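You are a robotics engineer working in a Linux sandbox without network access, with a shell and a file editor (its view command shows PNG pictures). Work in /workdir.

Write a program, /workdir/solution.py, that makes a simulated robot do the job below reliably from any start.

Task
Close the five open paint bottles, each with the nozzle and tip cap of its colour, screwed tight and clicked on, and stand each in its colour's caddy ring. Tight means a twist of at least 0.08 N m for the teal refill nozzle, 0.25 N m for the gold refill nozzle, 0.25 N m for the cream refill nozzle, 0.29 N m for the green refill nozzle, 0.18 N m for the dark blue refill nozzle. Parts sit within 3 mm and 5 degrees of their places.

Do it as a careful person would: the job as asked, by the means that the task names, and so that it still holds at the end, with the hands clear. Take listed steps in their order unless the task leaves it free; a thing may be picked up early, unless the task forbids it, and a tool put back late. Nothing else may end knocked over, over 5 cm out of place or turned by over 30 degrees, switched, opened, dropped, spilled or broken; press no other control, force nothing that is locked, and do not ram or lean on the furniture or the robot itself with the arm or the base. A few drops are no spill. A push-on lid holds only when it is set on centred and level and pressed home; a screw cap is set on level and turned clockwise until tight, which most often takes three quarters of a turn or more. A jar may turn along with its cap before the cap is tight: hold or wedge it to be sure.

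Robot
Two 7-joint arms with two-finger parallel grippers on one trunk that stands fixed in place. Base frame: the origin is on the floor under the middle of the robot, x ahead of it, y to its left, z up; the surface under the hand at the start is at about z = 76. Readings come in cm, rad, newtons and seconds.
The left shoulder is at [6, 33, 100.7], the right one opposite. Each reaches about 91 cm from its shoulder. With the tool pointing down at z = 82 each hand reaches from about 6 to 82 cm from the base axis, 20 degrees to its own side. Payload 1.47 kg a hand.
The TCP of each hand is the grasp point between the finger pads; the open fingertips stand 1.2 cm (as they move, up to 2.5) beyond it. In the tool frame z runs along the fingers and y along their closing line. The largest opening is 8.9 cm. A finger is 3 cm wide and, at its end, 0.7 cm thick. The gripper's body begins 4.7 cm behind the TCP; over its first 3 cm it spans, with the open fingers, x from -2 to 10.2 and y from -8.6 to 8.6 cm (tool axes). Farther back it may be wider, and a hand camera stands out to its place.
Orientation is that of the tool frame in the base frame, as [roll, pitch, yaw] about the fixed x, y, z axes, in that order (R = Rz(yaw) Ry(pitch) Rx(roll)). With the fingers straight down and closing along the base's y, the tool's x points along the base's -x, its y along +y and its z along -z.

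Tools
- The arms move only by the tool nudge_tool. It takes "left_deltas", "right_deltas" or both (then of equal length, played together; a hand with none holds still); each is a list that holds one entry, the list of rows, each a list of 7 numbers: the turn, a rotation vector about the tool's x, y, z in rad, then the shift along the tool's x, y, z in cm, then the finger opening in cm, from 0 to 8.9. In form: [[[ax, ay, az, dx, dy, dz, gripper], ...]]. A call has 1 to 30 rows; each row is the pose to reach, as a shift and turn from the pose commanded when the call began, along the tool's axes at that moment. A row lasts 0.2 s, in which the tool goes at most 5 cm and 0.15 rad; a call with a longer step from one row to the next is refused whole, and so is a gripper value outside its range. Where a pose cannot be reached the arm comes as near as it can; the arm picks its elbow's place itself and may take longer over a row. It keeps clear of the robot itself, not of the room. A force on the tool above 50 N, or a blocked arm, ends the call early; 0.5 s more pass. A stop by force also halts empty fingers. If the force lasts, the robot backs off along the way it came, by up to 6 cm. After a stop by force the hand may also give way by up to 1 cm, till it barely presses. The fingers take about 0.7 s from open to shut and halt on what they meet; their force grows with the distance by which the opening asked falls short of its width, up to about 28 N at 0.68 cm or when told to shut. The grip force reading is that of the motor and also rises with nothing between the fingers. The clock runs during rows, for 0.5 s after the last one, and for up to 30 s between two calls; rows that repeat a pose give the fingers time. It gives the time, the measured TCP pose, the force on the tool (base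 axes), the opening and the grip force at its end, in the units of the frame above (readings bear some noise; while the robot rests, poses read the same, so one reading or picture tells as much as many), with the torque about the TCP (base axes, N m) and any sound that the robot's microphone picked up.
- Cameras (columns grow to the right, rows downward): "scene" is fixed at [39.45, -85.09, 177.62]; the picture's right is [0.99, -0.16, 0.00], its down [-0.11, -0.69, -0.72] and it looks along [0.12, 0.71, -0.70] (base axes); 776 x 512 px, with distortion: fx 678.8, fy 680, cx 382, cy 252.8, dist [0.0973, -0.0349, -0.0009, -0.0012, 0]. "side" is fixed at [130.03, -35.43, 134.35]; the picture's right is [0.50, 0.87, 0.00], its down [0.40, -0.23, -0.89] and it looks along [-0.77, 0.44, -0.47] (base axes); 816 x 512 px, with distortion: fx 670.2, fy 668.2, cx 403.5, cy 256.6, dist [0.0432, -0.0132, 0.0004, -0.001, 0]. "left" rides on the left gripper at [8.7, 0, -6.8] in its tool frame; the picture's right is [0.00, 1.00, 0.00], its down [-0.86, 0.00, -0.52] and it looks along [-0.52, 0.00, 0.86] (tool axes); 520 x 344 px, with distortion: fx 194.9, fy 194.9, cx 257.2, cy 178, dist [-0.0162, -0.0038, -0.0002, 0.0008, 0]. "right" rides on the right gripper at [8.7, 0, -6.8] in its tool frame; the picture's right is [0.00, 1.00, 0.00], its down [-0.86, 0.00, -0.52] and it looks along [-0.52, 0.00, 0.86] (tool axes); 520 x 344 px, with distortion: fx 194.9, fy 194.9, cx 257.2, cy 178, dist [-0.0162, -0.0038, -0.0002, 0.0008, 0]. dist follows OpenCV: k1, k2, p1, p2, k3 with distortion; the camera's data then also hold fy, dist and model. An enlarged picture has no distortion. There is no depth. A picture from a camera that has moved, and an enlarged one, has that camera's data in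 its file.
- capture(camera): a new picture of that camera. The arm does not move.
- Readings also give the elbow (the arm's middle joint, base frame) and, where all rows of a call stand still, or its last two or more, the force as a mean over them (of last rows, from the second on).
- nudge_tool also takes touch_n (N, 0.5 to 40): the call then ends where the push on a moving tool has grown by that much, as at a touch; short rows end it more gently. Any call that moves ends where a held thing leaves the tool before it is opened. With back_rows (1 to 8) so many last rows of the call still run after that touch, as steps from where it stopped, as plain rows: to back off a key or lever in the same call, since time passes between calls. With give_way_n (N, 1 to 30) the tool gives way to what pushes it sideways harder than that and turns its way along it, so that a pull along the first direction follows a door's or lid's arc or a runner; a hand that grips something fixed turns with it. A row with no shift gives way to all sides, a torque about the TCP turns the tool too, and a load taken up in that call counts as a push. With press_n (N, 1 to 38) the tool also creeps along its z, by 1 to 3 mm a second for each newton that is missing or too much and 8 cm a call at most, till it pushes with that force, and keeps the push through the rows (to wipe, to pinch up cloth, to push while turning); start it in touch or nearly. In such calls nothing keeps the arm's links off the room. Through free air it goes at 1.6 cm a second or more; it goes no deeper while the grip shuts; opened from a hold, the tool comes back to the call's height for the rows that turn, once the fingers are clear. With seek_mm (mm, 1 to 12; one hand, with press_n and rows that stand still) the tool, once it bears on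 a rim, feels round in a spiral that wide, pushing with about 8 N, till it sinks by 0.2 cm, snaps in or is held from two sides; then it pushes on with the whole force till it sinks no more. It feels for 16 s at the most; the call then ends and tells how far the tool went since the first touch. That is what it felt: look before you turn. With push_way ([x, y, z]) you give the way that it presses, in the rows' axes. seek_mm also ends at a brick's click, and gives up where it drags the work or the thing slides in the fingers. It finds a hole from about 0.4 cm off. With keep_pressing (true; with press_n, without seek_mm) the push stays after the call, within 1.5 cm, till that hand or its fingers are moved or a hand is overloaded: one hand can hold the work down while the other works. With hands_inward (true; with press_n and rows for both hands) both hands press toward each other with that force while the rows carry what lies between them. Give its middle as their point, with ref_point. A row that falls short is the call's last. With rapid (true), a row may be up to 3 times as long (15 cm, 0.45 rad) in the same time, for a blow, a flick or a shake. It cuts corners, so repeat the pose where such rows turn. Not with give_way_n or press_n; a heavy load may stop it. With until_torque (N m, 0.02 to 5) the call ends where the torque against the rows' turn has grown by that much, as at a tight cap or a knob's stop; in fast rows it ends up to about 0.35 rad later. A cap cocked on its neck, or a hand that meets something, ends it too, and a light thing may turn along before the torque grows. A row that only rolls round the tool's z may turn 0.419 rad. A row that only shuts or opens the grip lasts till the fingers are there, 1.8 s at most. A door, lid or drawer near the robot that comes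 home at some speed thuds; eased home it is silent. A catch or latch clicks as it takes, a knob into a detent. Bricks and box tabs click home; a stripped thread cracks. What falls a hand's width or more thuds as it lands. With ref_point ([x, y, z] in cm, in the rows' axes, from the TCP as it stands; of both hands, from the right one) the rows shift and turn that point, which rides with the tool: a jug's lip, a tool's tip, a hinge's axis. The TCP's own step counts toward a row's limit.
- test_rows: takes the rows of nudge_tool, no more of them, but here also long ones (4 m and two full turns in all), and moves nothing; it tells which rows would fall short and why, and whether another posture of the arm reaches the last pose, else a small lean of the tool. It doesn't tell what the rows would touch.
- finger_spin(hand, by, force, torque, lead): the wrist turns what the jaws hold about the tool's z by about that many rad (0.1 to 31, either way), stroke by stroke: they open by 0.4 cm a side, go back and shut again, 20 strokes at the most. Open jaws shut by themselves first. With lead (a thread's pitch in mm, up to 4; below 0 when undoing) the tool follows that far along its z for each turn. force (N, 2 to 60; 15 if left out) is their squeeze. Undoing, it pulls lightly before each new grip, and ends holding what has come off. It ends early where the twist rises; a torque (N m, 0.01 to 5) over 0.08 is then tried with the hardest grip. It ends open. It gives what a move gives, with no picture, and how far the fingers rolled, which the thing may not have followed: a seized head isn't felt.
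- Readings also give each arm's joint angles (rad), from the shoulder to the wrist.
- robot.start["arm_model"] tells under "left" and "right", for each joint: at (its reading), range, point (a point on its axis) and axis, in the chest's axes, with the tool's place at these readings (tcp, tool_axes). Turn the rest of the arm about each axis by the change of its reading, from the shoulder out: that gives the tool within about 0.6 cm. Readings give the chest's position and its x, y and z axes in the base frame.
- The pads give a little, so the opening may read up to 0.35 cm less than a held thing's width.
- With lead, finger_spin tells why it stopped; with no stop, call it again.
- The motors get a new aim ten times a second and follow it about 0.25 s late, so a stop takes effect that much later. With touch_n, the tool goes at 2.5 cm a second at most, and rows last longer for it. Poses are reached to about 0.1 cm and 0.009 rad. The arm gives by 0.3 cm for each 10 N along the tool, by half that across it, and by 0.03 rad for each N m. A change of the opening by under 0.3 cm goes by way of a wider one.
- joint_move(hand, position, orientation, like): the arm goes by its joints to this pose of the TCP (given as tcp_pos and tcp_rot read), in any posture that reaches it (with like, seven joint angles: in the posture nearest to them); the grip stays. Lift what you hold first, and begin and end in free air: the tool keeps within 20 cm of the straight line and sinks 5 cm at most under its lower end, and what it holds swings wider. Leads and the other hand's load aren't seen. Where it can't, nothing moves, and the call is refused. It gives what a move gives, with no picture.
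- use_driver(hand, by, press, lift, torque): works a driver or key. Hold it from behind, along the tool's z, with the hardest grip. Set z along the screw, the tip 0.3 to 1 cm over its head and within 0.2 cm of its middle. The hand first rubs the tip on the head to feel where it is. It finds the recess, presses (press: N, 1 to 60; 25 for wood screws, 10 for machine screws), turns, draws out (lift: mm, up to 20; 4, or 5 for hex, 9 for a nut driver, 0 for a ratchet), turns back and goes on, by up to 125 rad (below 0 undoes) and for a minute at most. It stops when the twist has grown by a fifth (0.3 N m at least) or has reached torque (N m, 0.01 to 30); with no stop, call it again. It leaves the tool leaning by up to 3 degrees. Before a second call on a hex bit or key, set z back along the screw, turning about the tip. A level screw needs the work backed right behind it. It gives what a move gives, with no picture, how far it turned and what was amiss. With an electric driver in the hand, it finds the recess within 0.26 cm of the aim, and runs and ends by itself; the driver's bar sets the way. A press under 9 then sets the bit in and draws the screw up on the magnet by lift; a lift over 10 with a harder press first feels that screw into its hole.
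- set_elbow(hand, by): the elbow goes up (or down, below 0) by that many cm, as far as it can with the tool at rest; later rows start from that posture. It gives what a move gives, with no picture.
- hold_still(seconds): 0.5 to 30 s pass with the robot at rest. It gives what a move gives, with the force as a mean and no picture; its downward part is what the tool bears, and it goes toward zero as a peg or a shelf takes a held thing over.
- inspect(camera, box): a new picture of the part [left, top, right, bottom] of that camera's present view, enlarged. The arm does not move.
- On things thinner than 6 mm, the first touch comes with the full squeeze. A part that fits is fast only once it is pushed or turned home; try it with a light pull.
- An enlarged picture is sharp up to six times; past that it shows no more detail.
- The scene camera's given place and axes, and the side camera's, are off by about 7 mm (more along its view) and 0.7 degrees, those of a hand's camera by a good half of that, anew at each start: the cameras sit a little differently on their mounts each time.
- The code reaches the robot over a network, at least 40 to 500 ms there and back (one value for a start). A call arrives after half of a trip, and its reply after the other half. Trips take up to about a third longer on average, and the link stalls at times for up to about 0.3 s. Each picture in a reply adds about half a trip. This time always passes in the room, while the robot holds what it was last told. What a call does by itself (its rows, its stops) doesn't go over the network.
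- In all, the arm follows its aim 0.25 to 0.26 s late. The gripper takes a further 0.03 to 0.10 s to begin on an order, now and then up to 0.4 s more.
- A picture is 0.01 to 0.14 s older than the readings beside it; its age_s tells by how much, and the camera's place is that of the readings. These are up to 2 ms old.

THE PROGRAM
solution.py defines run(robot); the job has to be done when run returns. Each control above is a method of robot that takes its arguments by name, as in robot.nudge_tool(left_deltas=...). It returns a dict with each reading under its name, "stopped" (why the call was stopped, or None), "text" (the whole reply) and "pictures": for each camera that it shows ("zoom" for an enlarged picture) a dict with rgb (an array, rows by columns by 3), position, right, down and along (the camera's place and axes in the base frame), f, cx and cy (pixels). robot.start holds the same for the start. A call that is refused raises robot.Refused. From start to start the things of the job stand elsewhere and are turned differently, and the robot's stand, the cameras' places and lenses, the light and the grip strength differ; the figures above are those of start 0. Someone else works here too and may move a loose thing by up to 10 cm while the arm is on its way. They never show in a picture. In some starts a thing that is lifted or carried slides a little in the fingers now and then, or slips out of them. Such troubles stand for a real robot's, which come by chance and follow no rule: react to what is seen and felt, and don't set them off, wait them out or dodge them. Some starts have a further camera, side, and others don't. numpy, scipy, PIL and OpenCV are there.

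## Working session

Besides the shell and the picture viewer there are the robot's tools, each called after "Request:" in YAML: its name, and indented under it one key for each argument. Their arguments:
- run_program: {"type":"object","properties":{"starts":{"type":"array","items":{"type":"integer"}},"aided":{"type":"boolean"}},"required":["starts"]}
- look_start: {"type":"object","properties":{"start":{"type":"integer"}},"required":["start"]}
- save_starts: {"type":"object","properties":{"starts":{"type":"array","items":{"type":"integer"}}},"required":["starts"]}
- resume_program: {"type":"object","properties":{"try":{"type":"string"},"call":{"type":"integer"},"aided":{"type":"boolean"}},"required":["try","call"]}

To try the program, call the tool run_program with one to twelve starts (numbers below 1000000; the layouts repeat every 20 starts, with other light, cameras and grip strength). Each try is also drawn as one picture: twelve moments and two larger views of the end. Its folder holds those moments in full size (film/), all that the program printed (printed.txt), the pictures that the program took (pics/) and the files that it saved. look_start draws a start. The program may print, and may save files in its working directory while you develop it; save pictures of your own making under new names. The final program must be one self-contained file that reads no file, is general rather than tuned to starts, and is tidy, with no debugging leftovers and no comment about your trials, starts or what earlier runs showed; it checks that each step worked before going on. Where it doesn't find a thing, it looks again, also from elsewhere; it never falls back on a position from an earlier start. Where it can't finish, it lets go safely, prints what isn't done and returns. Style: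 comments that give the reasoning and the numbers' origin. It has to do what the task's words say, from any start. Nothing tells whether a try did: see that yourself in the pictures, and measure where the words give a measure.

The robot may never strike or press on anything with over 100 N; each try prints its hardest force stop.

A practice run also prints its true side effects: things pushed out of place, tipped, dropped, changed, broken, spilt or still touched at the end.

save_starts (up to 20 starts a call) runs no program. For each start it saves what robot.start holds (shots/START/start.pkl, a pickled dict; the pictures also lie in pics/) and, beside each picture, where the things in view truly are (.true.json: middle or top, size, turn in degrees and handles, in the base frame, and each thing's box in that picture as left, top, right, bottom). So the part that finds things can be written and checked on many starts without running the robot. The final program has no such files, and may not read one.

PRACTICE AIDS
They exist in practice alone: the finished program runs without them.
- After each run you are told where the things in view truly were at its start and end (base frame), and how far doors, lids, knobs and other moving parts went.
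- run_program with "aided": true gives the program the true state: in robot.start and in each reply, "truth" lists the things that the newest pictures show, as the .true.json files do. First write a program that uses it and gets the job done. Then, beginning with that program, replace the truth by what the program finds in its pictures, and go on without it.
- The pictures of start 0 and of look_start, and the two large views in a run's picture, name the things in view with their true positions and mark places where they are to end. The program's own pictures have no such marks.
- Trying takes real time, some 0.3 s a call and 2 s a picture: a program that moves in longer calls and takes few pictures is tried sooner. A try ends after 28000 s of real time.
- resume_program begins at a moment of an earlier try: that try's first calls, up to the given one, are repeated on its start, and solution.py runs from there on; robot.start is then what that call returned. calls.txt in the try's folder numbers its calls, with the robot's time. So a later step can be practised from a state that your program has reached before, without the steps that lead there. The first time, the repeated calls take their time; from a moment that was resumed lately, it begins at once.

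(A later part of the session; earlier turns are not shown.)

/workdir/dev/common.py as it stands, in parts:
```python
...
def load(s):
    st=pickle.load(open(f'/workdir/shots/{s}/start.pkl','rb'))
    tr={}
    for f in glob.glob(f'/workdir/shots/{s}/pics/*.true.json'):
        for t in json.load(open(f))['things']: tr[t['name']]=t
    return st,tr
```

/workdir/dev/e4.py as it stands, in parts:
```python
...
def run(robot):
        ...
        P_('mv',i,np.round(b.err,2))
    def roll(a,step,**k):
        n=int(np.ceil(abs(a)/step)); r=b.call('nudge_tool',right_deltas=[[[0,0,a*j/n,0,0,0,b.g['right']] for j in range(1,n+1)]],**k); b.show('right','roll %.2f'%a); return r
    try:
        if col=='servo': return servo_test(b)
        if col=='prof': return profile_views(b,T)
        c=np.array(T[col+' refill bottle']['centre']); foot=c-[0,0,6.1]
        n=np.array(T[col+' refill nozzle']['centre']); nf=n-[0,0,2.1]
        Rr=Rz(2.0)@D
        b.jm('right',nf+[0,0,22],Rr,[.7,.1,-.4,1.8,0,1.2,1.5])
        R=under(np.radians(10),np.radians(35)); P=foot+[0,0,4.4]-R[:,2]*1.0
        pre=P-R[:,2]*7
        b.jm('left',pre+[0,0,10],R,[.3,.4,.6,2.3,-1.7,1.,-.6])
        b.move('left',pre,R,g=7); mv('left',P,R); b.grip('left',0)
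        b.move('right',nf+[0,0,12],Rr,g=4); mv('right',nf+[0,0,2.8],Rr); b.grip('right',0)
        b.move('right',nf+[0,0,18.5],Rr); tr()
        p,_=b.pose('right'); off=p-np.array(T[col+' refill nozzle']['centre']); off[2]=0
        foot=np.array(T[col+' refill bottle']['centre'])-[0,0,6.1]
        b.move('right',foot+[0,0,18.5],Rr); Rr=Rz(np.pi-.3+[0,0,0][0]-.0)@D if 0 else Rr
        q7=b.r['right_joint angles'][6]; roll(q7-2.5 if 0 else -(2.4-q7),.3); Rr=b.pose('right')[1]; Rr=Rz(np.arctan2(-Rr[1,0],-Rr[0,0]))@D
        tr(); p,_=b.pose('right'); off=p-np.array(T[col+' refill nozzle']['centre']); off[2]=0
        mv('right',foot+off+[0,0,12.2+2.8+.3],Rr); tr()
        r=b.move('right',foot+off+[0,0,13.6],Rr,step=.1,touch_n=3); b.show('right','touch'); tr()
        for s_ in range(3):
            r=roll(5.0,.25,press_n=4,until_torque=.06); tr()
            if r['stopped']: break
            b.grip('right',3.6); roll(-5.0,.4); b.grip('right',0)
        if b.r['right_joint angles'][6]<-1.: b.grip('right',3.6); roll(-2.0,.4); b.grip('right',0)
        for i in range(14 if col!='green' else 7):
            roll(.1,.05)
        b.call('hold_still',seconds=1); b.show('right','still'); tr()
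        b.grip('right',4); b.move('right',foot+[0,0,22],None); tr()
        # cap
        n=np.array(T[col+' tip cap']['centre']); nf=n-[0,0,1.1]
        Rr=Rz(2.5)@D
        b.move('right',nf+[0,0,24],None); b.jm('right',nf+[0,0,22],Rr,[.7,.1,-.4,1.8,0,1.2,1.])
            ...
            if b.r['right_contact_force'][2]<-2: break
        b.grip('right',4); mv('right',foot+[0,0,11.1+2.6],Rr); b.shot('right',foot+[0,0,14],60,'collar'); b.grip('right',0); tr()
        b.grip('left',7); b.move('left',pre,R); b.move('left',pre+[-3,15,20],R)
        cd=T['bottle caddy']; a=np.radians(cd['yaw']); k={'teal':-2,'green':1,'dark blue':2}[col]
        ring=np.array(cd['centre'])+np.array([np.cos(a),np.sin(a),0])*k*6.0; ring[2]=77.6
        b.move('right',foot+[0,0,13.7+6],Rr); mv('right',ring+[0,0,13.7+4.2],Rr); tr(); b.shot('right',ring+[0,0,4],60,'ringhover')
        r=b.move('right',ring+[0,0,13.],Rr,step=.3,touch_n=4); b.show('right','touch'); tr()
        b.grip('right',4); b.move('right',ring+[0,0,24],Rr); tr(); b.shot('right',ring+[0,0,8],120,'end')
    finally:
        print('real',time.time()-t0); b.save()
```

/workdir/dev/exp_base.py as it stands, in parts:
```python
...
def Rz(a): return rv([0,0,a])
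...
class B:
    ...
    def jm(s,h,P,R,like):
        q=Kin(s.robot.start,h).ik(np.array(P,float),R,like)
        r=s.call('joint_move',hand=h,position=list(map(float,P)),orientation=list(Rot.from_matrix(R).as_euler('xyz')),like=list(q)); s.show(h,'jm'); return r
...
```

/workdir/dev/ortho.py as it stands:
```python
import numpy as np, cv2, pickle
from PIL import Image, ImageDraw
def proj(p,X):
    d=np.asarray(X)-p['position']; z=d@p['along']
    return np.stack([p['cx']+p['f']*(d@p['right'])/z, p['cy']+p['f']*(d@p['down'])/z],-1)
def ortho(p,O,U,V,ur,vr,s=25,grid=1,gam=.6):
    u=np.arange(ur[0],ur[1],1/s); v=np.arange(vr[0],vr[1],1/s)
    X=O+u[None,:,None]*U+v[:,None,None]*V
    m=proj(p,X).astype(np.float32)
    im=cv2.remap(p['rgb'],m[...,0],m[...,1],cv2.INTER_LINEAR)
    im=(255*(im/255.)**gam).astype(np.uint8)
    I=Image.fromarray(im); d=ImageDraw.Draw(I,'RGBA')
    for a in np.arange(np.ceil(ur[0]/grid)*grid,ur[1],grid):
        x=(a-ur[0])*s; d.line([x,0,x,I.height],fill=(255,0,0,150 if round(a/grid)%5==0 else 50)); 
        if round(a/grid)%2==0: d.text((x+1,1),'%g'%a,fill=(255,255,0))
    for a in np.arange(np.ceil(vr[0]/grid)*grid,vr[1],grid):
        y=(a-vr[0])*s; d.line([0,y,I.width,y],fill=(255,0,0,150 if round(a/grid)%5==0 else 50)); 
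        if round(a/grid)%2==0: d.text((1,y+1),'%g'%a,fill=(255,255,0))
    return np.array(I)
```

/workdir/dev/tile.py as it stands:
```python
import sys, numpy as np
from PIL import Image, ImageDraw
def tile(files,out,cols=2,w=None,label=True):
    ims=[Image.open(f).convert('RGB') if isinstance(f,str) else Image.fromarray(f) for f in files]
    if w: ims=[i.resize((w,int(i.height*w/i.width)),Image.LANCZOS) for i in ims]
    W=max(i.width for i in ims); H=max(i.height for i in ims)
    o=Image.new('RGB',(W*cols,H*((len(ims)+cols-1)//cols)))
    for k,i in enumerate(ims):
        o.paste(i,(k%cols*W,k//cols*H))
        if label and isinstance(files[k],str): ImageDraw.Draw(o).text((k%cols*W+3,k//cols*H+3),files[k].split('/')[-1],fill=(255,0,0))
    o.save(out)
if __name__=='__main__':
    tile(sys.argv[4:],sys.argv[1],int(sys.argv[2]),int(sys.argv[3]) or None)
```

Request:
run_program:
  starts: [10,11,6,0,5]
  aided: true

```text
start 10: the program crashed; ended at 40 s after 30 calls; force stops 0; side effects: refill green is still touched; refill green nozzle is still touched; picture: runs/006_start10/film.png
truly, at the start (base frame, cm): bottle caddy middle [67.8, -9.3, 79.0], turned -85.0 degrees; teal refill bottle middle [58.1, 32.1, 82.9], turned -174.0 degrees; gold refill bottle middle [71.7, 22.7, 82.9], turned 26.0 degrees; cream refill bottle middle [70.7, 31.0, 82.9], turned 53.0 degrees; green refill bottle middle [46.2, 4.5, 82.9], turned 35.0 degrees; dark blue refill bottle middle [43.7, 25.9, 82.9], turned -141.0 degrees; teal refill nozzle middle [53.0, -8.5, 78.9], turned -172.0 degrees; teal tip cap middle [41.6, -32.0, 77.9], turned -19.0 degrees; gold refill nozzle middle [68.1, -43.2, 78.9], turned -7.0 degrees; gold tip cap middle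 [59.2, -39.5, 77.9], turned -2.0 degrees; cream refill nozzle middle [71.2, -37.4, 78.9], turned 9.0 degrees; cream tip cap middle [43.8, -29.5, 77.9], turned -173.0 degrees; green refill nozzle middle [57.4, -17.2, 78.9], turned -127.0 degrees; green tip cap middle [48.1, -14.6, 77.9], turned -47.0 degrees; dark blue refill nozzle middle [48.4, -4.0, 78.9], turned 118.0 degrees; dark blue tip cap middle [59.3, -44.7, 76.6], turned 179.0 degrees
truly, at the end (base frame, cm): bottle caddy middle [67.8, -9.3, 79.0], turned -85.0 degrees; teal refill bottle middle [58.1, 32.1, 82.9], turned -174.0 degrees; gold refill bottle middle [71.7, 22.7, 82.9], turned 26.0 degrees; cream refill bottle middle [70.7, 31.0, 82.9], turned 53.0 degrees; green refill bottle middle [46.3, 4.5, 82.9], turned 35.0 degrees; dark blue refill bottle middle [43.7, 25.9, 82.9], turned -141.0 degrees; teal refill nozzle middle [53.0, -8.5, 78.9], turned -172.0 degrees; teal tip cap middle [41.6, -32.0, 77.9], turned -19.0 degrees; gold refill nozzle middle [68.1, -43.2, 78.9], turned -7.0 degrees; gold tip cap middle [59.2, -39.5, 77.9], turned -2.0 degrees; cream refill nozzle middle [71.2, -37.4, 78.9], turned 9.0 degrees; cream tip cap middle [43.8, -29.5, 77.9], turned -173.0 degrees; green refill nozzle middle [46.2, 4.5, 90.4], turned 127.0 degrees; green tip cap middle [48.1, -14.6, 77.9], turned -47.0 degrees; dark blue refill nozzle middle [48.4, -4.0, 78.9], turned 118.0 degrees; dark blue tip cap middle [59.3, -44.7, 76.6], turned 179.0 degrees
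["right hand out of reach, approached as far as the arm can: row 10 (row 10: the arm would meet the robot's body; short by 0.0 cm and 0.122 rad)"]
real 58.09190487861633
Traceback (most recent call last):
  File "solution.py", line 155, in run
    r=roll(5.0,.25,press_n=4,until_torque=.06); tr()
  File "solution.py", line 133, in roll
    n=int(np.ceil(abs(a)/step)); r=b.call('nudge_tool',right_deltas=[[[0,0,a*j/n,0,0,0,b.g['right']] for j in range(1,n+1)]],**k); b.show('right','roll %.2f'%a); return r
                                   ~~~~~~^^^^^^^^^^^^^^^^^^^^^^^^^^^^^^^^^^^^^^^^^^^^^^^^^^^^^^^^^^^^^^^^^^^^^^^^^^^^^^^^^^^^^^^^
  File "solution.py", line 18, in call
    if 'out of reach' in r['text']: print([l for l in r['text'].split('\n') if 'out of reach' in l]); raise RuntimeError('reach')
                                                                                                      ^^^^^^^^^^^^^^^^^^^^^^^^^^^
RuntimeError: reach

start 11: the program crashed; ended at 40 s after 25 calls; force stops 0; side effects: refill teal is still touched; refill teal nozzle is still touched; picture: runs/006_start11/film.png
truly, at the start (base frame, cm): bottle caddy middle [70.1, -2.6, 79.0], turned 86.0 degrees; teal refill bottle middle [44.4, 3.3, 82.9], turned 4.0 degrees; gold refill bottle middle [64.2, 36.6, 82.9], turned -48.0 degrees; cream refill bottle middle [73.8, 17.0, 82.9], turned 93.0 degrees; green refill bottle middle [62.9, 25.1, 82.9], turned 98.0 degrees; dark blue refill bottle middle [53.5, 6.2, 82.9], turned -84.0 degrees; teal refill nozzle middle [61.3, -5.6, 78.9], turned -74.0 degrees; teal tip cap middle [61.9, -11.0, 77.9], turned -10.0 degrees; gold refill nozzle middle [65.4, -37.7, 78.9], turned -4.0 degrees; gold tip cap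 middle [47.8, -39.7, 77.1], turned -35.0 degrees; cream refill nozzle middle [64.1, -31.3, 78.9], turned 89.0 degrees; cream tip cap middle [41.7, -38.9, 77.1], turned 67.0 degrees; green refill nozzle middle [61.0, -48.1, 78.1], turned 134.0 degrees; green tip cap middle [56.8, 12.0, 77.9], turned 120.0 degrees; dark blue refill nozzle middle [60.3, -42.9, 78.1], turned 164.0 degrees; dark blue tip cap middle [42.1, -4.2, 77.9], turned 123.0 degrees
truly, at the end (base frame, cm): bottle caddy middle [70.1, -2.6, 79.0], turned 86.0 degrees; teal refill bottle middle [44.3, 3.3, 82.9], turned 4.0 degrees; gold refill bottle middle [64.2, 36.6, 82.9], turned -48.0 degrees; cream refill bottle middle [73.8, 17.0, 82.9], turned 93.0 degrees; green refill bottle middle [62.9, 25.1, 82.9], turned 98.0 degrees; dark blue refill bottle middle [53.5, 6.2, 82.9], turned -84.0 degrees; teal refill nozzle middle [44.1, 3.3, 90.4], turned 180.0 degrees; teal tip cap middle [61.9, -11.0, 77.9], turned -10.0 degrees; gold refill nozzle middle [65.4, -37.7, 78.9], turned -4.0 degrees; gold tip cap middle [47.8, -39.7, 77.1], turned -35.0 degrees; cream refill nozzle middle [64.1, -31.3, 78.9], turned 89.0 degrees; cream tip cap middle [41.7, -38.9, 77.1], turned 67.0 degrees; green refill nozzle middle [61.0, -48.1, 78.1], turned 134.0 degrees; green tip cap middle [56.8, 12.0, 77.9], turned 120.0 degrees; dark blue refill nozzle middle [60.3, -42.9, 78.1], turned 164.0 degrees; dark blue tip cap middle [42.1, -4.2, 77.9], turned 123.0 degrees
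["right hand out of reach, approached as far as the arm can: row 10 (row 10: the arm would meet the robot's body; short by 0.0 cm and 0.087 rad)"]
real 61.132999420166016
Traceback (most recent call last):
  File "solution.py", line 155, in run
    r=roll(5.0,.25,press_n=4,until_torque=.06); tr()
  File "solution.py", line 133, in roll
    n=int(np.ceil(abs(a)/step)); r=b.call('nudge_tool',right_deltas=[[[0,0,a*j/n,0,0,0,b.g['right']] for j in range(1,n+1)]],**k); b.show('right','roll %.2f'%a); return r
                                   ~~~~~~^^^^^^^^^^^^^^^^^^^^^^^^^^^^^^^^^^^^^^^^^^^^^^^^^^^^^^^^^^^^^^^^^^^^^^^^^^^^^^^^^^^^^^^^
  File "solution.py", line 18, in call
    if 'out of reach' in r['text']: print([l for l in r['text'].split('\n') if 'out of reach' in l]); raise RuntimeError('reach')
                                                                                                      ^^^^^^^^^^^^^^^^^^^^^^^^^^^
RuntimeError: reach

start 6: the program crashed; ended at 38 s after 28 calls; force stops 0; side effects: refill navy is still touched; refill navy nozzle is still touched; picture: runs/006_start6/film.png
truly, at the start (base frame, cm): bottle caddy middle [67.3, -4.0, 79.0], turned -89.0 degrees; teal refill bottle middle [58.2, 6.9, 82.9], turned -48.0 degrees; gold refill bottle middle [65.6, 23.0, 82.9], turned -148.0 degrees; cream refill bottle middle [73.3, 28.9, 82.9], turned -22.0 degrees; green refill bottle middle [48.0, 39.8, 78.2], turned 18.0 degrees; dark blue refill bottle middle [44.9, 10.6, 82.9], turned 171.0 degrees; teal refill nozzle middle [54.1, -41.2, 78.9], turned -125.0 degrees; teal tip cap middle [51.7, -6.1, 77.9], turned 10.0 degrees; gold refill nozzle middle [64.7, -28.9, 78.9], turned -36.0 degrees; gold tip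 cap middle [56.7, -19.3, 77.9], turned 58.0 degrees; cream refill nozzle middle [63.0, -40.2, 78.9], turned -71.0 degrees; cream tip cap middle [44.2, -15.4, 77.9], turned 142.0 degrees; green refill nozzle middle [57.4, -1.1, 78.9], turned 166.0 degrees; green tip cap middle [56.5, -10.3, 77.9], turned 157.0 degrees; dark blue refill nozzle middle [44.5, -4.9, 78.9], turned -17.0 degrees; dark blue tip cap middle [44.7, -31.9, 77.9], turned 86.0 degrees
truly, at the end (base frame, cm): bottle caddy middle [67.3, -4.0, 79.0], turned -89.0 degrees; teal refill bottle middle [58.2, 6.9, 82.9], turned -48.0 degrees; gold refill bottle middle [65.6, 23.0, 82.9], turned -148.0 degrees; cream refill bottle middle [73.3, 28.9, 82.9], turned -22.0 degrees; green refill bottle middle [48.0, 39.8, 78.2], turned 18.0 degrees; dark blue refill bottle middle [45.1, 10.6, 83.2], turned 169.0 degrees; teal refill nozzle middle [54.1, -41.2, 78.9], turned -125.0 degrees; teal tip cap middle [51.7, -6.1, 77.9], turned 10.0 degrees; gold refill nozzle middle [64.7, -28.9, 78.9], turned -36.0 degrees; gold tip cap middle [56.7, -19.3, 77.9], turned 58.0 degrees; cream refill nozzle middle [63.0, -40.2, 78.9], turned -71.0 degrees; cream tip cap middle [44.2, -15.4, 77.9], turned 142.0 degrees; green refill nozzle middle [57.4, -1.1, 78.9], turned 166.0 degrees; green tip cap middle [56.5, -10.3, 77.9], turned 157.0 degrees; dark blue refill nozzle middle [45.0, 10.4, 90.6], turned -118.0 degrees; dark blue tip cap middle [44.7, -31.9, 77.9], turned 86.0 degrees
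['right hand out of reach, approached as far as the arm can: row 9 (row 9: joint 7 at its end (1 is at the shoulder); short by 0.0 cm and 0.07 rad)']
real 61.201071977615356
Traceback (most recent call last):
  File "solution.py", line 155, in run
    r=roll(5.0,.25,press_n=4,until_torque=.06); tr()
  File "solution.py", line 133, in roll
    n=int(np.ceil(abs(a)/step)); r=b.call('nudge_tool',right_deltas=[[[0,0,a*j/n,0,0,0,b.g['right']] for j in range(1,n+1)]],**k); b.show('right','roll %.2f'%a); return r
                                   ~~~~~~^^^^^^^^^^^^^^^^^^^^^^^^^^^^^^^^^^^^^^^^^^^^^^^^^^^^^^^^^^^^^^^^^^^^^^^^^^^^^^^^^^^^^^^^
  File "solution.py", line 18, in call
    if 'out of reach' in r['text']: print([l for l in r['text'].split('\n') if 'out of reach' in l]); raise RuntimeError('reach')
                                                                                                      ^^^^^^^^^^^^^^^^^^^^^^^^^^^
RuntimeError: reach

start 0: the program ran to its end; ended at 45 s after 31 calls; force stops 0; side effects: none; picture: runs/006_start0/film.png
truly, at the start (base frame, cm): bottle caddy middle [69.4, 15.6, 79.0], turned 105.0 degrees; teal refill bottle middle [56.0, 22.1, 82.9], turned -92.0 degrees; gold refill bottle middle [64.5, 53.0, 82.9], turned -89.0 degrees; cream refill bottle middle [72.3, 37.0, 82.9], turned 41.0 degrees; green refill bottle middle [44.6, 27.9, 82.9], turned 81.0 degrees; dark blue refill bottle middle [43.5, 38.3, 82.9], turned -29.0 degrees; teal refill nozzle middle [42.0, 0.9, 78.9], turned -135.0 degrees; teal tip cap middle [46.2, -27.2, 77.1], turned 78.0 degrees; gold refill nozzle middle [65.9, -17.1, 78.9], turned -105.0 degrees; gold tip cap middle [53.9, -13.6, 77.9], turned 42.0 degrees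; cream refill nozzle middle [72.1, -13.1, 78.9], turned -113.0 degrees; cream tip cap middle [42.8, -24.3, 77.1], turned 93.0 degrees; green refill nozzle middle [56.1, -18.0, 78.9], turned -137.0 degrees; green tip cap middle [48.1, 21.7, 77.9], turned -177.0 degrees; dark blue refill nozzle middle [58.7, 13.7, 78.9], turned 145.0 degrees; dark blue tip cap middle [47.0, 1.2, 78.7], turned -12.0 degrees
truly, at the end (base frame, cm): bottle caddy middle [69.4, 15.6, 79.0], turned 105.0 degrees; teal refill bottle middle [56.0, 22.1, 82.9], turned -92.0 degrees; gold refill bottle middle [64.5, 53.0, 82.9], turned -89.0 degrees; cream refill bottle middle [72.3, 37.0, 82.9], turned 41.0 degrees; green refill bottle middle [44.6, 27.9, 82.9], turned 81.0 degrees; dark blue refill bottle middle [43.5, 38.3, 82.9], turned -29.0 degrees; teal refill nozzle middle [42.0, 0.9, 78.9], turned -135.0 degrees; teal tip cap middle [46.2, -27.2, 77.1], turned 78.0 degrees; gold refill nozzle middle [65.9, -17.1, 78.9], turned -105.0 degrees; gold tip cap middle [53.9, -13.6, 77.9], turned 42.0 degrees; cream refill nozzle middle [72.1, -13.1, 78.9], turned -113.0 degrees; cream tip cap middle [42.8, -24.3, 77.1], turned 93.0 degrees; green refill nozzle middle [56.1, -18.0, 78.9], turned -137.0 degrees; green tip cap middle [48.1, 21.7, 77.9], turned -177.0 degrees; dark blue refill nozzle middle [58.7, 13.7, 78.9], turned 145.0 degrees; dark blue tip cap middle [47.0, 1.2, 78.7], turned -12.0 degrees
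real 52.38563799858093

start 5: the program ran to its end; ended at 92 s after 81 calls; force stops 0; side effects: none; picture: runs/006_start5/film.png
truly, at the start (base frame, cm): bottle caddy middle [62.2, 6.1, 79.0], turned -90.0 degrees; teal refill bottle middle [46.8, 12.0, 82.9], turned -95.0 degrees; gold refill bottle middle [68.1, 39.8, 82.9], turned -80.0 degrees; cream refill bottle middle [66.1, 31.4, 82.9], turned -122.0 degrees; green refill bottle middle [55.8, 41.4, 82.9], turned 103.0 degrees; dark blue refill bottle middle [37.7, 5.8, 82.9], turned 56.0 degrees; teal refill nozzle middle [48.1, -12.0, 78.9], turned -161.0 degrees; teal tip cap middle [41.1, -1.8, 77.9], turned 44.0 degrees; gold refill nozzle middle [66.2, -30.9, 78.9], turned 108.0 degrees; gold tip cap middle [54.8, -24.8, 77.9], turned -157.0 degrees; cream refill nozzle middle [61.5, -13.8, 78.9], turned 26.0 degrees; cream tip cap middle [44.5, -18.3, 78.7], turned -8.0 degrees; green refill nozzle middle [55.8, -1.1, 78.9], turned -7.0 degrees; green tip cap middle [45.0, 0.7, 77.9], turned 118.0 degrees; dark blue refill nozzle middle [51.5, -39.5, 78.1], turned -73.0 degrees; dark blue tip cap middle [39.8, 13.4, 77.9], turned -155.0 degrees
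truly, at the end (base frame, cm): bottle caddy middle [62.2, 6.1, 79.0], turned -90.0 degrees; teal refill bottle middle [46.8, 12.0, 82.9], turned -95.0 degrees; gold refill bottle middle [68.1, 39.8, 82.9], turned -80.0 degrees; cream refill bottle middle [66.1, 31.4, 82.9], turned -122.0 degrees; green refill bottle middle [55.8, 41.4, 82.9], turned 103.0 degrees; dark blue refill bottle middle [37.7, 5.8, 82.9], turned 56.0 degrees; teal refill nozzle middle [48.1, -12.0, 78.9], turned -161.0 degrees; teal tip cap middle [41.1, -1.8, 77.9], turned 44.0 degrees; gold refill nozzle middle [66.2, -30.9, 78.9], turned 108.0 degrees; gold tip cap middle [54.8, -24.8, 77.9], turned -157.0 degrees; cream refill nozzle middle [61.5, -13.8, 78.9], turned 26.0 degrees; cream tip cap middle [44.5, -18.3, 78.7], turned -8.0 degrees; green refill nozzle middle [55.8, -1.1, 78.9], turned -7.0 degrees; green tip cap middle [45.0, 0.7, 77.9], turned 118.0 degrees; dark blue refill nozzle middle [51.5, -39.5, 78.1], turned -73.0 degrees; dark blue tip cap middle [39.8, 13.4, 77.9], turned -155.0 degrees
real 90.65337443351746
```

```bash
cd /workdir; cat runs/006_start5/log.txt; cat runs/006_start11/log.txt | sed 's/right t//; s/refill //; s/, / /g' | cut -c1-220
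```

```text
jm right t 5.2 [50.01, -14.98, 100.03] [3.14, 0.004, -0.642] F [0.0, -0.3, -0.1] T [-0.03, -0.01, 0.01] gap 8.88 0.0 q7 1.03  []
0 [ 0.07 -0.16 -0.08] [0.02 0.06 0.08] [ 0.01  0.08 -0.06] [ 0.   -0.04  0.08] [-0.04 -0.01 -0.03]
0 [-0.07 -0.17  0.01] [0.01 0.11 0.05] [ 0.07 -0.04  0.05] [-0.05  0.03 -0.1 ] [ 0.05 -0.02  0.02]
0 [-0.24  0.37 -0.21] [ 0.02 -0.03  0.17] [-0.01 -0.1  -0.04] [0.09 0.01 0.07] [-0.11 -0.04  0.03]
0 [ 0.07 -0.06 -0.01] [ 0.05 -0.1  -0.01] [0.05 0.13 0.06] [ 0.01  0.   -0.12] [ 0.02 -0.03  0.01]
1 [-0.16 -0.14  0.1 ] [ 0.02 -0.01  0.11] [ 0.02  0.   -0.01] [-0.04  0.15  0.1 ] [ 0.01 -0.01  0.  ]
1 [0.39 0.12 0.  ] [-0.02  0.02 -0.07] [-0.07  0.04 -0.07] [ 0.   -0.01  0.05] [-0.11  0.04 -0.06]
1 [-0.14 -0.17  0.01] [-0.03 -0.01  0.07] [-0.01 -0.03 -0.07] [-0.01 -0.03  0.06] [ 0.09 -0.1  -0.03]
1 [-0.04  0.13  0.  ] [0.15 0.   0.05] [ 0.01  0.07 -0.05] [ 0.01 -0.03 -0.06] [-0.12  0.03  0.04]
2 [-0.05  0.1  -0.22] [ 0.06 -0.07  0.1 ] [-0.03 -0.01  0.09] [ 0.07 -0.09 -0.02] [-0.    0.09 -0.02]
2 [-0.14  0.17  0.18] [ 0.32 -0.05 -0.17] [-0.11 -0.07 -0.05] [-0.04 -0.11  0.1 ] [ 0.03  0.08 -0.09]
2 [-0.25 -0.12  0.  ] [0.26 0.14 0.08] [-0.02  0.   -0.06] [ 0.04 -0.22 -0.05] [-0.1   0.05 -0.02]
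2 [ 0.17 -0.03  0.04] [-0.13  0.08  0.15] [ 0.11  0.07 -0.11] [-0.11 -0.07 -0.02] [0.04 0.07 0.01]
3 [ 0.29 -0.16  0.04] [-0.1   0.09 -0.09] [-0.1   0.04  0.06] [-0.04  0.16  0.06] [-0.05 -0.12  0.05]
3 [-0.09  0.01 -0.07] [ 0.05  0.06 -0.06] [-0.01 -0.03 -0.07] [ 0.   -0.02  0.07] [ 0.   -0.02  0.06]
3 [ 0.06  0.23 -0.25] [-0.   -0.04  0.07] [-0.03 -0.11  0.08] [-0.08  0.01  0.07] [ 0.06  0.   -0.02]
3 [-0.19  0.01  0.01] [ 0.05 -0.01 -0.01] [0.12 0.05 0.02] [ 0.06 -0.06 -0.11] [ 0.07 -0.1   0.09]
jm  6.2 [61.31 -5.54 98.79] [3.141 -0.002 -1.145] F [0.5 0.3 -1.1] T [-0.01 0.05 -0.02] gap 8.88 0.1 q7 1.506  []
jm left t 8.7 [37.93 2.16 95.81] [3.135 0.958 -2.97] F [-0.4 -0.6 0.2] T [0.02 0.01 0.0] gap 8.87 0.1 q7 -1.096  []
mv 2 [-0.02  0.02 -0.04]
grip left t 15.9 [43.58 3.16 81.74] [-3.138 0.96 -2.967] F [-0.6 0.0 -0.2] T [0.01 -0.01 0.02] gap 4.33 27.8 q7 -0.618  []
mv 3 [-0.01 -0.04  0.07]
grip  24.8 [61.33 -5.58 79.62] [-3.142 0.003 -1.143] F [-0.4 -0.2 -0.3] T [0.01 -0.02 -0.01] gap 2.52 27.9 q7 1.456  []
       ['teal bottle' [44.4 3.3 82.9] 4.0 0 [76.8 89.0]]
       ['teal nozzle' [61.3 -5.6 94.7] -74.0 4 [92.5 96.9]]
       ['teal tip cap' [61.9 -11.0 77.9] -10.0 0 [76.8 79.0]]
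roll -0.54  30.1 [44.47 3.44 95.18] [3.14 -0.005 -0.604] F [1.1 0.7 0.4] T [0.01 0.02 0.02] gap 2.52 27.6 q7 1.335  []
       ['teal bottle' [44.4 3.3 82.9] 4.0 0 [76.8 89.0]]
       ['teal nozzle' [44.6 3.4 94.6] -43.0 4 [92.4 96.8]]
       ['teal tip cap' [61.9 -11.0 77.9] -10.0 0 [76.8 79.0]]
mv 1 [-0.05  0.03 -0.03]
       ['teal bottle' [44.4 3.3 82.9] 4.0 0 [76.8 89.0]]
       ['teal nozzle' [44.3 3.4 91.5] -43.0 4 [89.3 93.6]]
       ['teal tip cap' [61.9 -11.0 77.9] -10.0 0 [76.8 79.0]]
touch  36.6 [44.26 3.31 91.13] [-3.137 0.0 -0.605] F [1.2 0.4 0.3] T [0.03 -0.01 0.01] gap 2.45 28.4 q7 1.328 stopped in row 13 (right hand): the force on the tool changed by as mu []
       ['teal bottle' [44.3 3.3 82.9] 4.0 0 [76.8 89.0]]
       ['teal nozzle' [44.3 3.3 90.5] -42.0 0 [88.3 92.6]]
       ['teal tip cap' [61.9 -11.0 77.9] -10.0 0 [76.8 79.0]]
```

```bash
cd /workdir
python3 - <<'E'
import sys,pickle; sys.path.insert(0,'dev')
from tile import tile
from ortho import *
log,pics=pickle.load(open('runs/006_start0/log.pkl','rb'))
P={p['tag']:p for p in pics}
def o(tag,X,ur,vr,s,grid):
    p=P[tag]; X=np.array(X,float); a=X-p['position']; a[2]=0; a/=np.linalg.norm(a); U=np.cross(a,[0,0,1])
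    return ortho(p,X,U,np.array([0,0,-1.]),ur,vr,s=s,grid=grid,gam=.7)
tile([o('nozzle',[56.1,-18,76.8],(-2,2),(-5,1),130,.25),o('cap',[53.9,-13.6,76.8],(-2,2),(-4,2),130,.25),o('neck',[56,22.1,76.8],(-2.7,2.7),(-13.2,-7.2),130,.25)],'v/a.png',3)
tile([P[k]['rgb'][::-1,::-1].copy() for k in('bottle','ring','board','boardwide','ringwide','neckwide')],'v/b.png',3)
E
```

```text
(no output)
```

View /workdir/v/a.png

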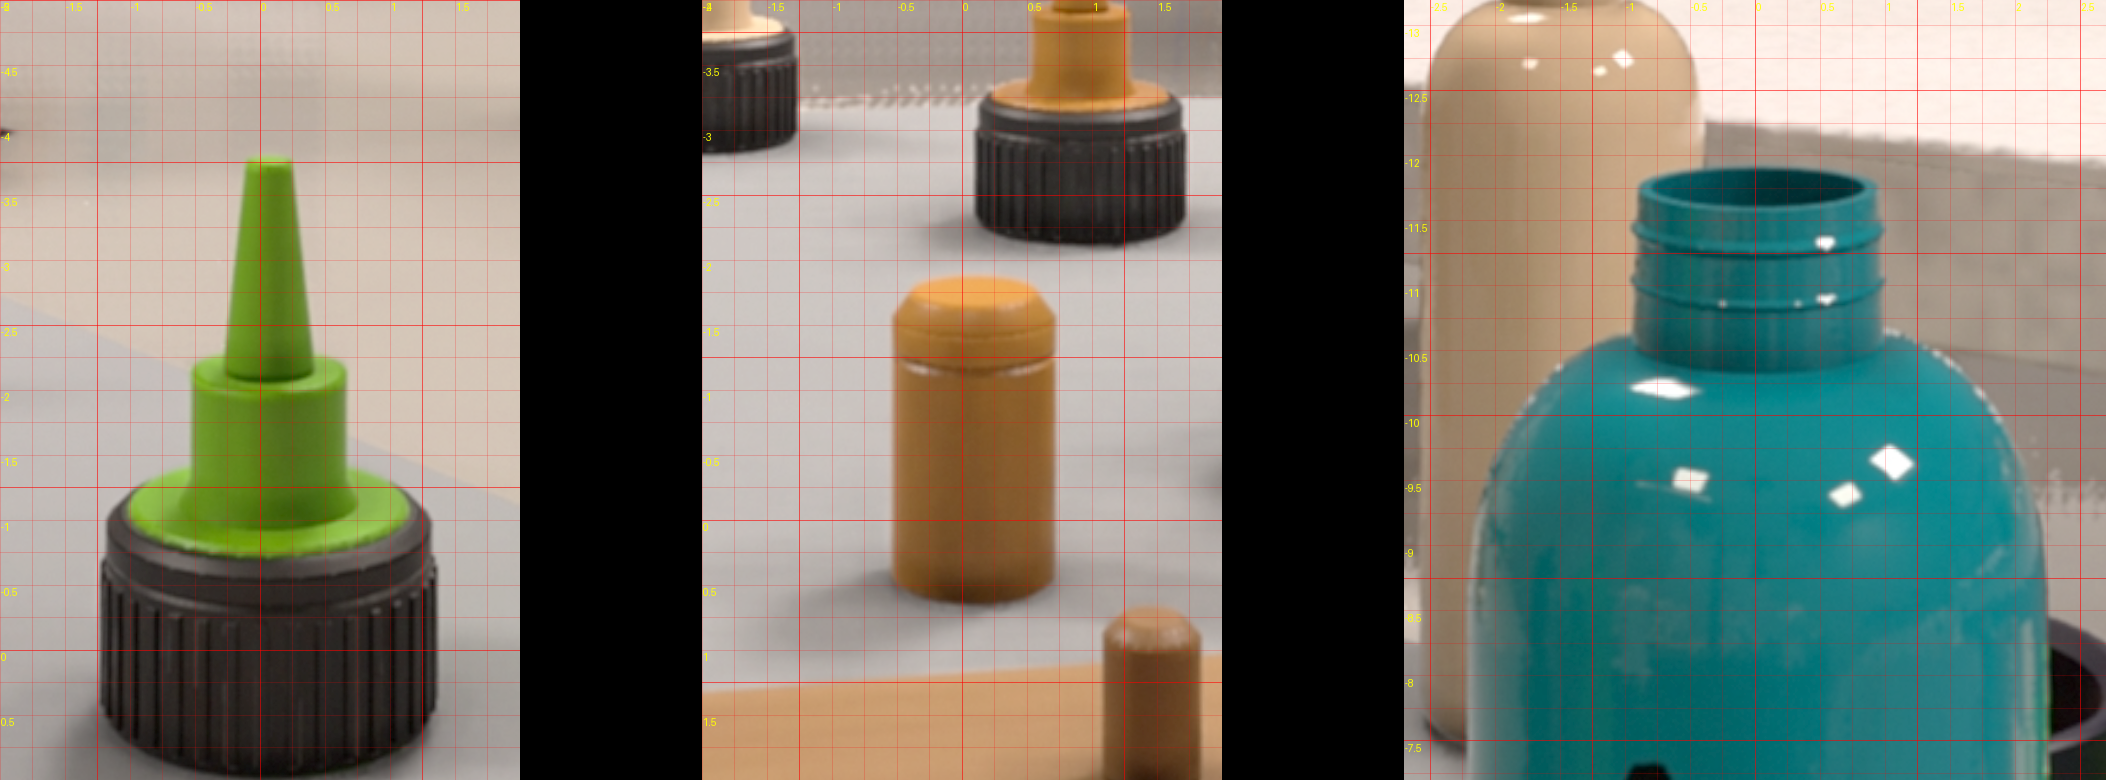

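View /workdir/v/b.png

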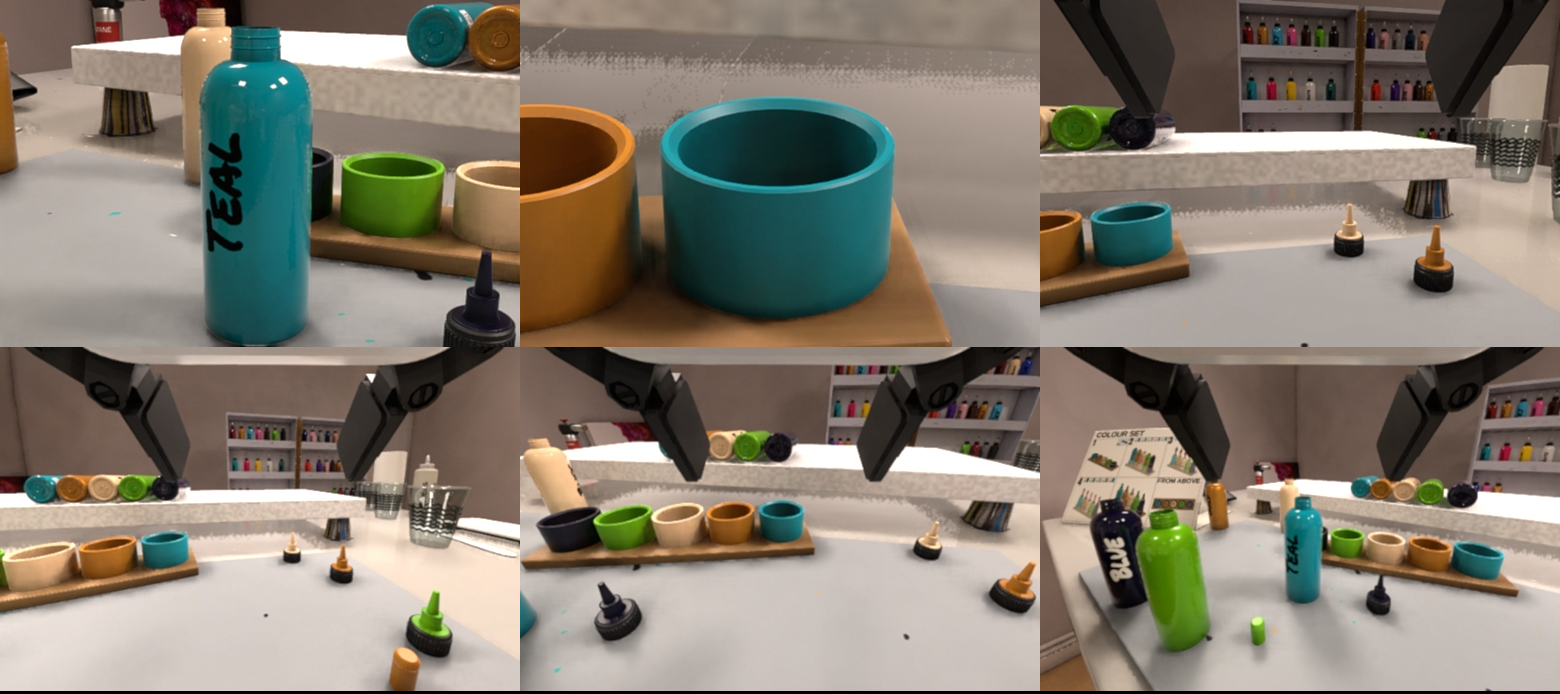

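```bash
cd /workdir
python3 - <<'E'
s=open('/workdir/dev/e4.py').read()
s=s.replace("roll(q7-2.5 if 0 else -(2.4-q7),.3)","roll(-2.4-q7,.3)").replace("k*6.0","k*5.85").replace("if b.r['right_joint angles'][6]<-1.:","if b.r['right_joint angles'][6]>1.:")
s=s.replace("Rr=Rz(2.0)@D\n        b.jm('right',nf+[0,0,22],Rr,[.7,.1,-.4,1.8,0,1.2,1.5])","Rr=Rz(-1.2)@D\n        b.jm('right',nf+[0,0,22],Rr,[.7,.1,-.4,1.8,0,1.2,-1.5])")
s=s.replace("    finally:","    except Exception as e: print(repr(e))\n    finally:")
open('/workdir/dev/e4.py','w').write(s)
E
cat dev/exp_base.py dev/kin0.py dev/e4.py > solution.py
```

```text
(no output)
```

Request:
run_program:
  starts: [10,11]
  aided: true

```text
start 10: the program ran to its end; ended at 139 s after 109 calls; force stops 0; side effects: none; picture: runs/007_start10/film.png
truly, at the start (base frame, cm): bottle caddy middle [67.8, -9.3, 79.0], turned -85.0 degrees; teal refill bottle middle [58.1, 32.1, 82.9], turned -174.0 degrees; gold refill bottle middle [71.7, 22.7, 82.9], turned 26.0 degrees; cream refill bottle middle [70.7, 31.0, 82.9], turned 53.0 degrees; green refill bottle middle [46.2, 4.5, 82.9], turned 35.0 degrees; dark blue refill bottle middle [43.7, 25.9, 82.9], turned -141.0 degrees; teal refill nozzle middle [53.0, -8.5, 78.9], turned -172.0 degrees; teal tip cap middle [41.6, -32.0, 77.9], turned -19.0 degrees; gold refill nozzle middle [68.1, -43.2, 78.9], turned -7.0 degrees; gold tip cap middle [59.2, -39.5, 77.9], turned -2.0 degrees; cream refill nozzle middle [71.2, -37.4, 78.9], turned 9.0 degrees; cream tip cap middle [43.8, -29.5, 77.9], turned -173.0 degrees; green refill nozzle middle [57.4, -17.2, 78.9], turned -127.0 degrees; green tip cap middle [48.1, -14.6, 77.9], turned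 -47.0 degrees; dark blue refill nozzle middle [48.4, -4.0, 78.9], turned 118.0 degrees; dark blue tip cap middle [59.3, -44.7, 76.6], turned 179.0 degrees
truly, at the end (base frame, cm): bottle caddy middle [67.8, -9.3, 79.0], turned -85.0 degrees; teal refill bottle middle [58.1, 32.1, 82.9], turned -174.0 degrees; gold refill bottle middle [71.7, 22.7, 82.9], turned 26.0 degrees; cream refill bottle middle [70.7, 31.0, 82.9], turned 53.0 degrees; green refill bottle middle [68.2, -15.3, 84.1], turned 35.0 degrees; dark blue refill bottle middle [43.7, 25.9, 82.9], turned -141.0 degrees; teal refill nozzle middle [53.0, -8.5, 78.9], turned -172.0 degrees; teal tip cap middle [41.6, -32.0, 77.9], turned -19.0 degrees; gold refill nozzle middle [68.1, -43.2, 78.9], turned -7.0 degrees; gold tip cap middle [59.2, -39.5, 77.9], turned -2.0 degrees; cream refill nozzle middle [71.2, -37.4, 78.9], turned 9.0 degrees; cream tip cap middle [43.8, -29.5, 77.9], turned -173.0 degrees; green refill nozzle middle [68.2, -15.3, 91.2], turned 119.0 degrees; green tip cap middle [68.2, -15.3, 92.8], turned -50.0 degrees; dark blue refill nozzle middle [48.4, -4.0, 78.9], turned 118.0 degrees; dark blue tip cap middle [59.3, -44.7, 76.6], turned 179.0 degrees
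real 265.5349905490875

start 11: the program ran to its end; ended at 151 s after 109 calls; force stops 0; side effects: none; picture: runs/007_start11/film.png
truly, at the start (base frame, cm): bottle caddy middle [70.1, -2.6, 79.0], turned 86.0 degrees; teal refill bottle middle [44.4, 3.3, 82.9], turned 4.0 degrees; gold refill bottle middle [64.2, 36.6, 82.9], turned -48.0 degrees; cream refill bottle middle [73.8, 17.0, 82.9], turned 93.0 degrees; green refill bottle middle [62.9, 25.1, 82.9], turned 98.0 degrees; dark blue refill bottle middle [53.5, 6.2, 82.9], turned -84.0 degrees; teal refill nozzle middle [61.3, -5.6, 78.9], turned -74.0 degrees; teal tip cap middle [61.9, -11.0, 77.9], turned -10.0 degrees; gold refill nozzle middle [65.4, -37.7, 78.9], turned -4.0 degrees; gold tip cap middle [47.8, -39.7, 77.1], turned -35.0 degrees; cream refill nozzle middle [64.1, -31.3, 78.9], turned 89.0 degrees; cream tip cap middle [41.7, -38.9, 77.1], turned 67.0 degrees; green refill nozzle middle [61.0, -48.1, 78.1], turned 134.0 degrees; green tip cap middle [56.8, 12.0, 77.9], turned 120.0 degrees; dark blue refill nozzle middle [60.3, -42.9, 78.1], turned 164.0 degrees; dark blue tip cap middle [42.1, -4.2, 77.9], turned 123.0 degrees
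truly, at the end (base frame, cm): bottle caddy middle [70.1, -2.6, 79.0], turned 86.0 degrees; teal refill bottle middle [69.3, -14.5, 84.1], turned 4.0 degrees; gold refill bottle middle [64.2, 36.6, 82.9], turned -48.0 degrees; cream refill bottle middle [73.8, 17.0, 82.9], turned 93.0 degrees; green refill bottle middle [62.9, 25.1, 82.9], turned 98.0 degrees; dark blue refill bottle middle [53.5, 6.2, 82.9], turned -84.0 degrees; teal refill nozzle middle [69.3, -14.5, 91.2], turned 173.0 degrees; teal tip cap middle [69.3, -14.5, 92.8], turned -10.0 degrees; gold refill nozzle middle [65.4, -37.7, 78.9], turned -4.0 degrees; gold tip cap middle [47.8, -39.7, 77.1], turned -35.0 degrees; cream refill nozzle middle [64.1, -31.3, 78.9], turned 89.0 degrees; cream tip cap middle [41.7, -38.9, 77.1], turned 67.0 degrees; green refill nozzle middle [61.0, -48.1, 78.1], turned 134.0 degrees; green tip cap middle [56.8, 12.0, 77.9], turned 120.0 degrees; dark blue refill nozzle middle [60.3, -42.9, 78.1], turned 164.0 degrees; dark blue tip cap middle [42.1, -4.2, 77.9], turned 123.0 degrees
real 277.9159502983093
```

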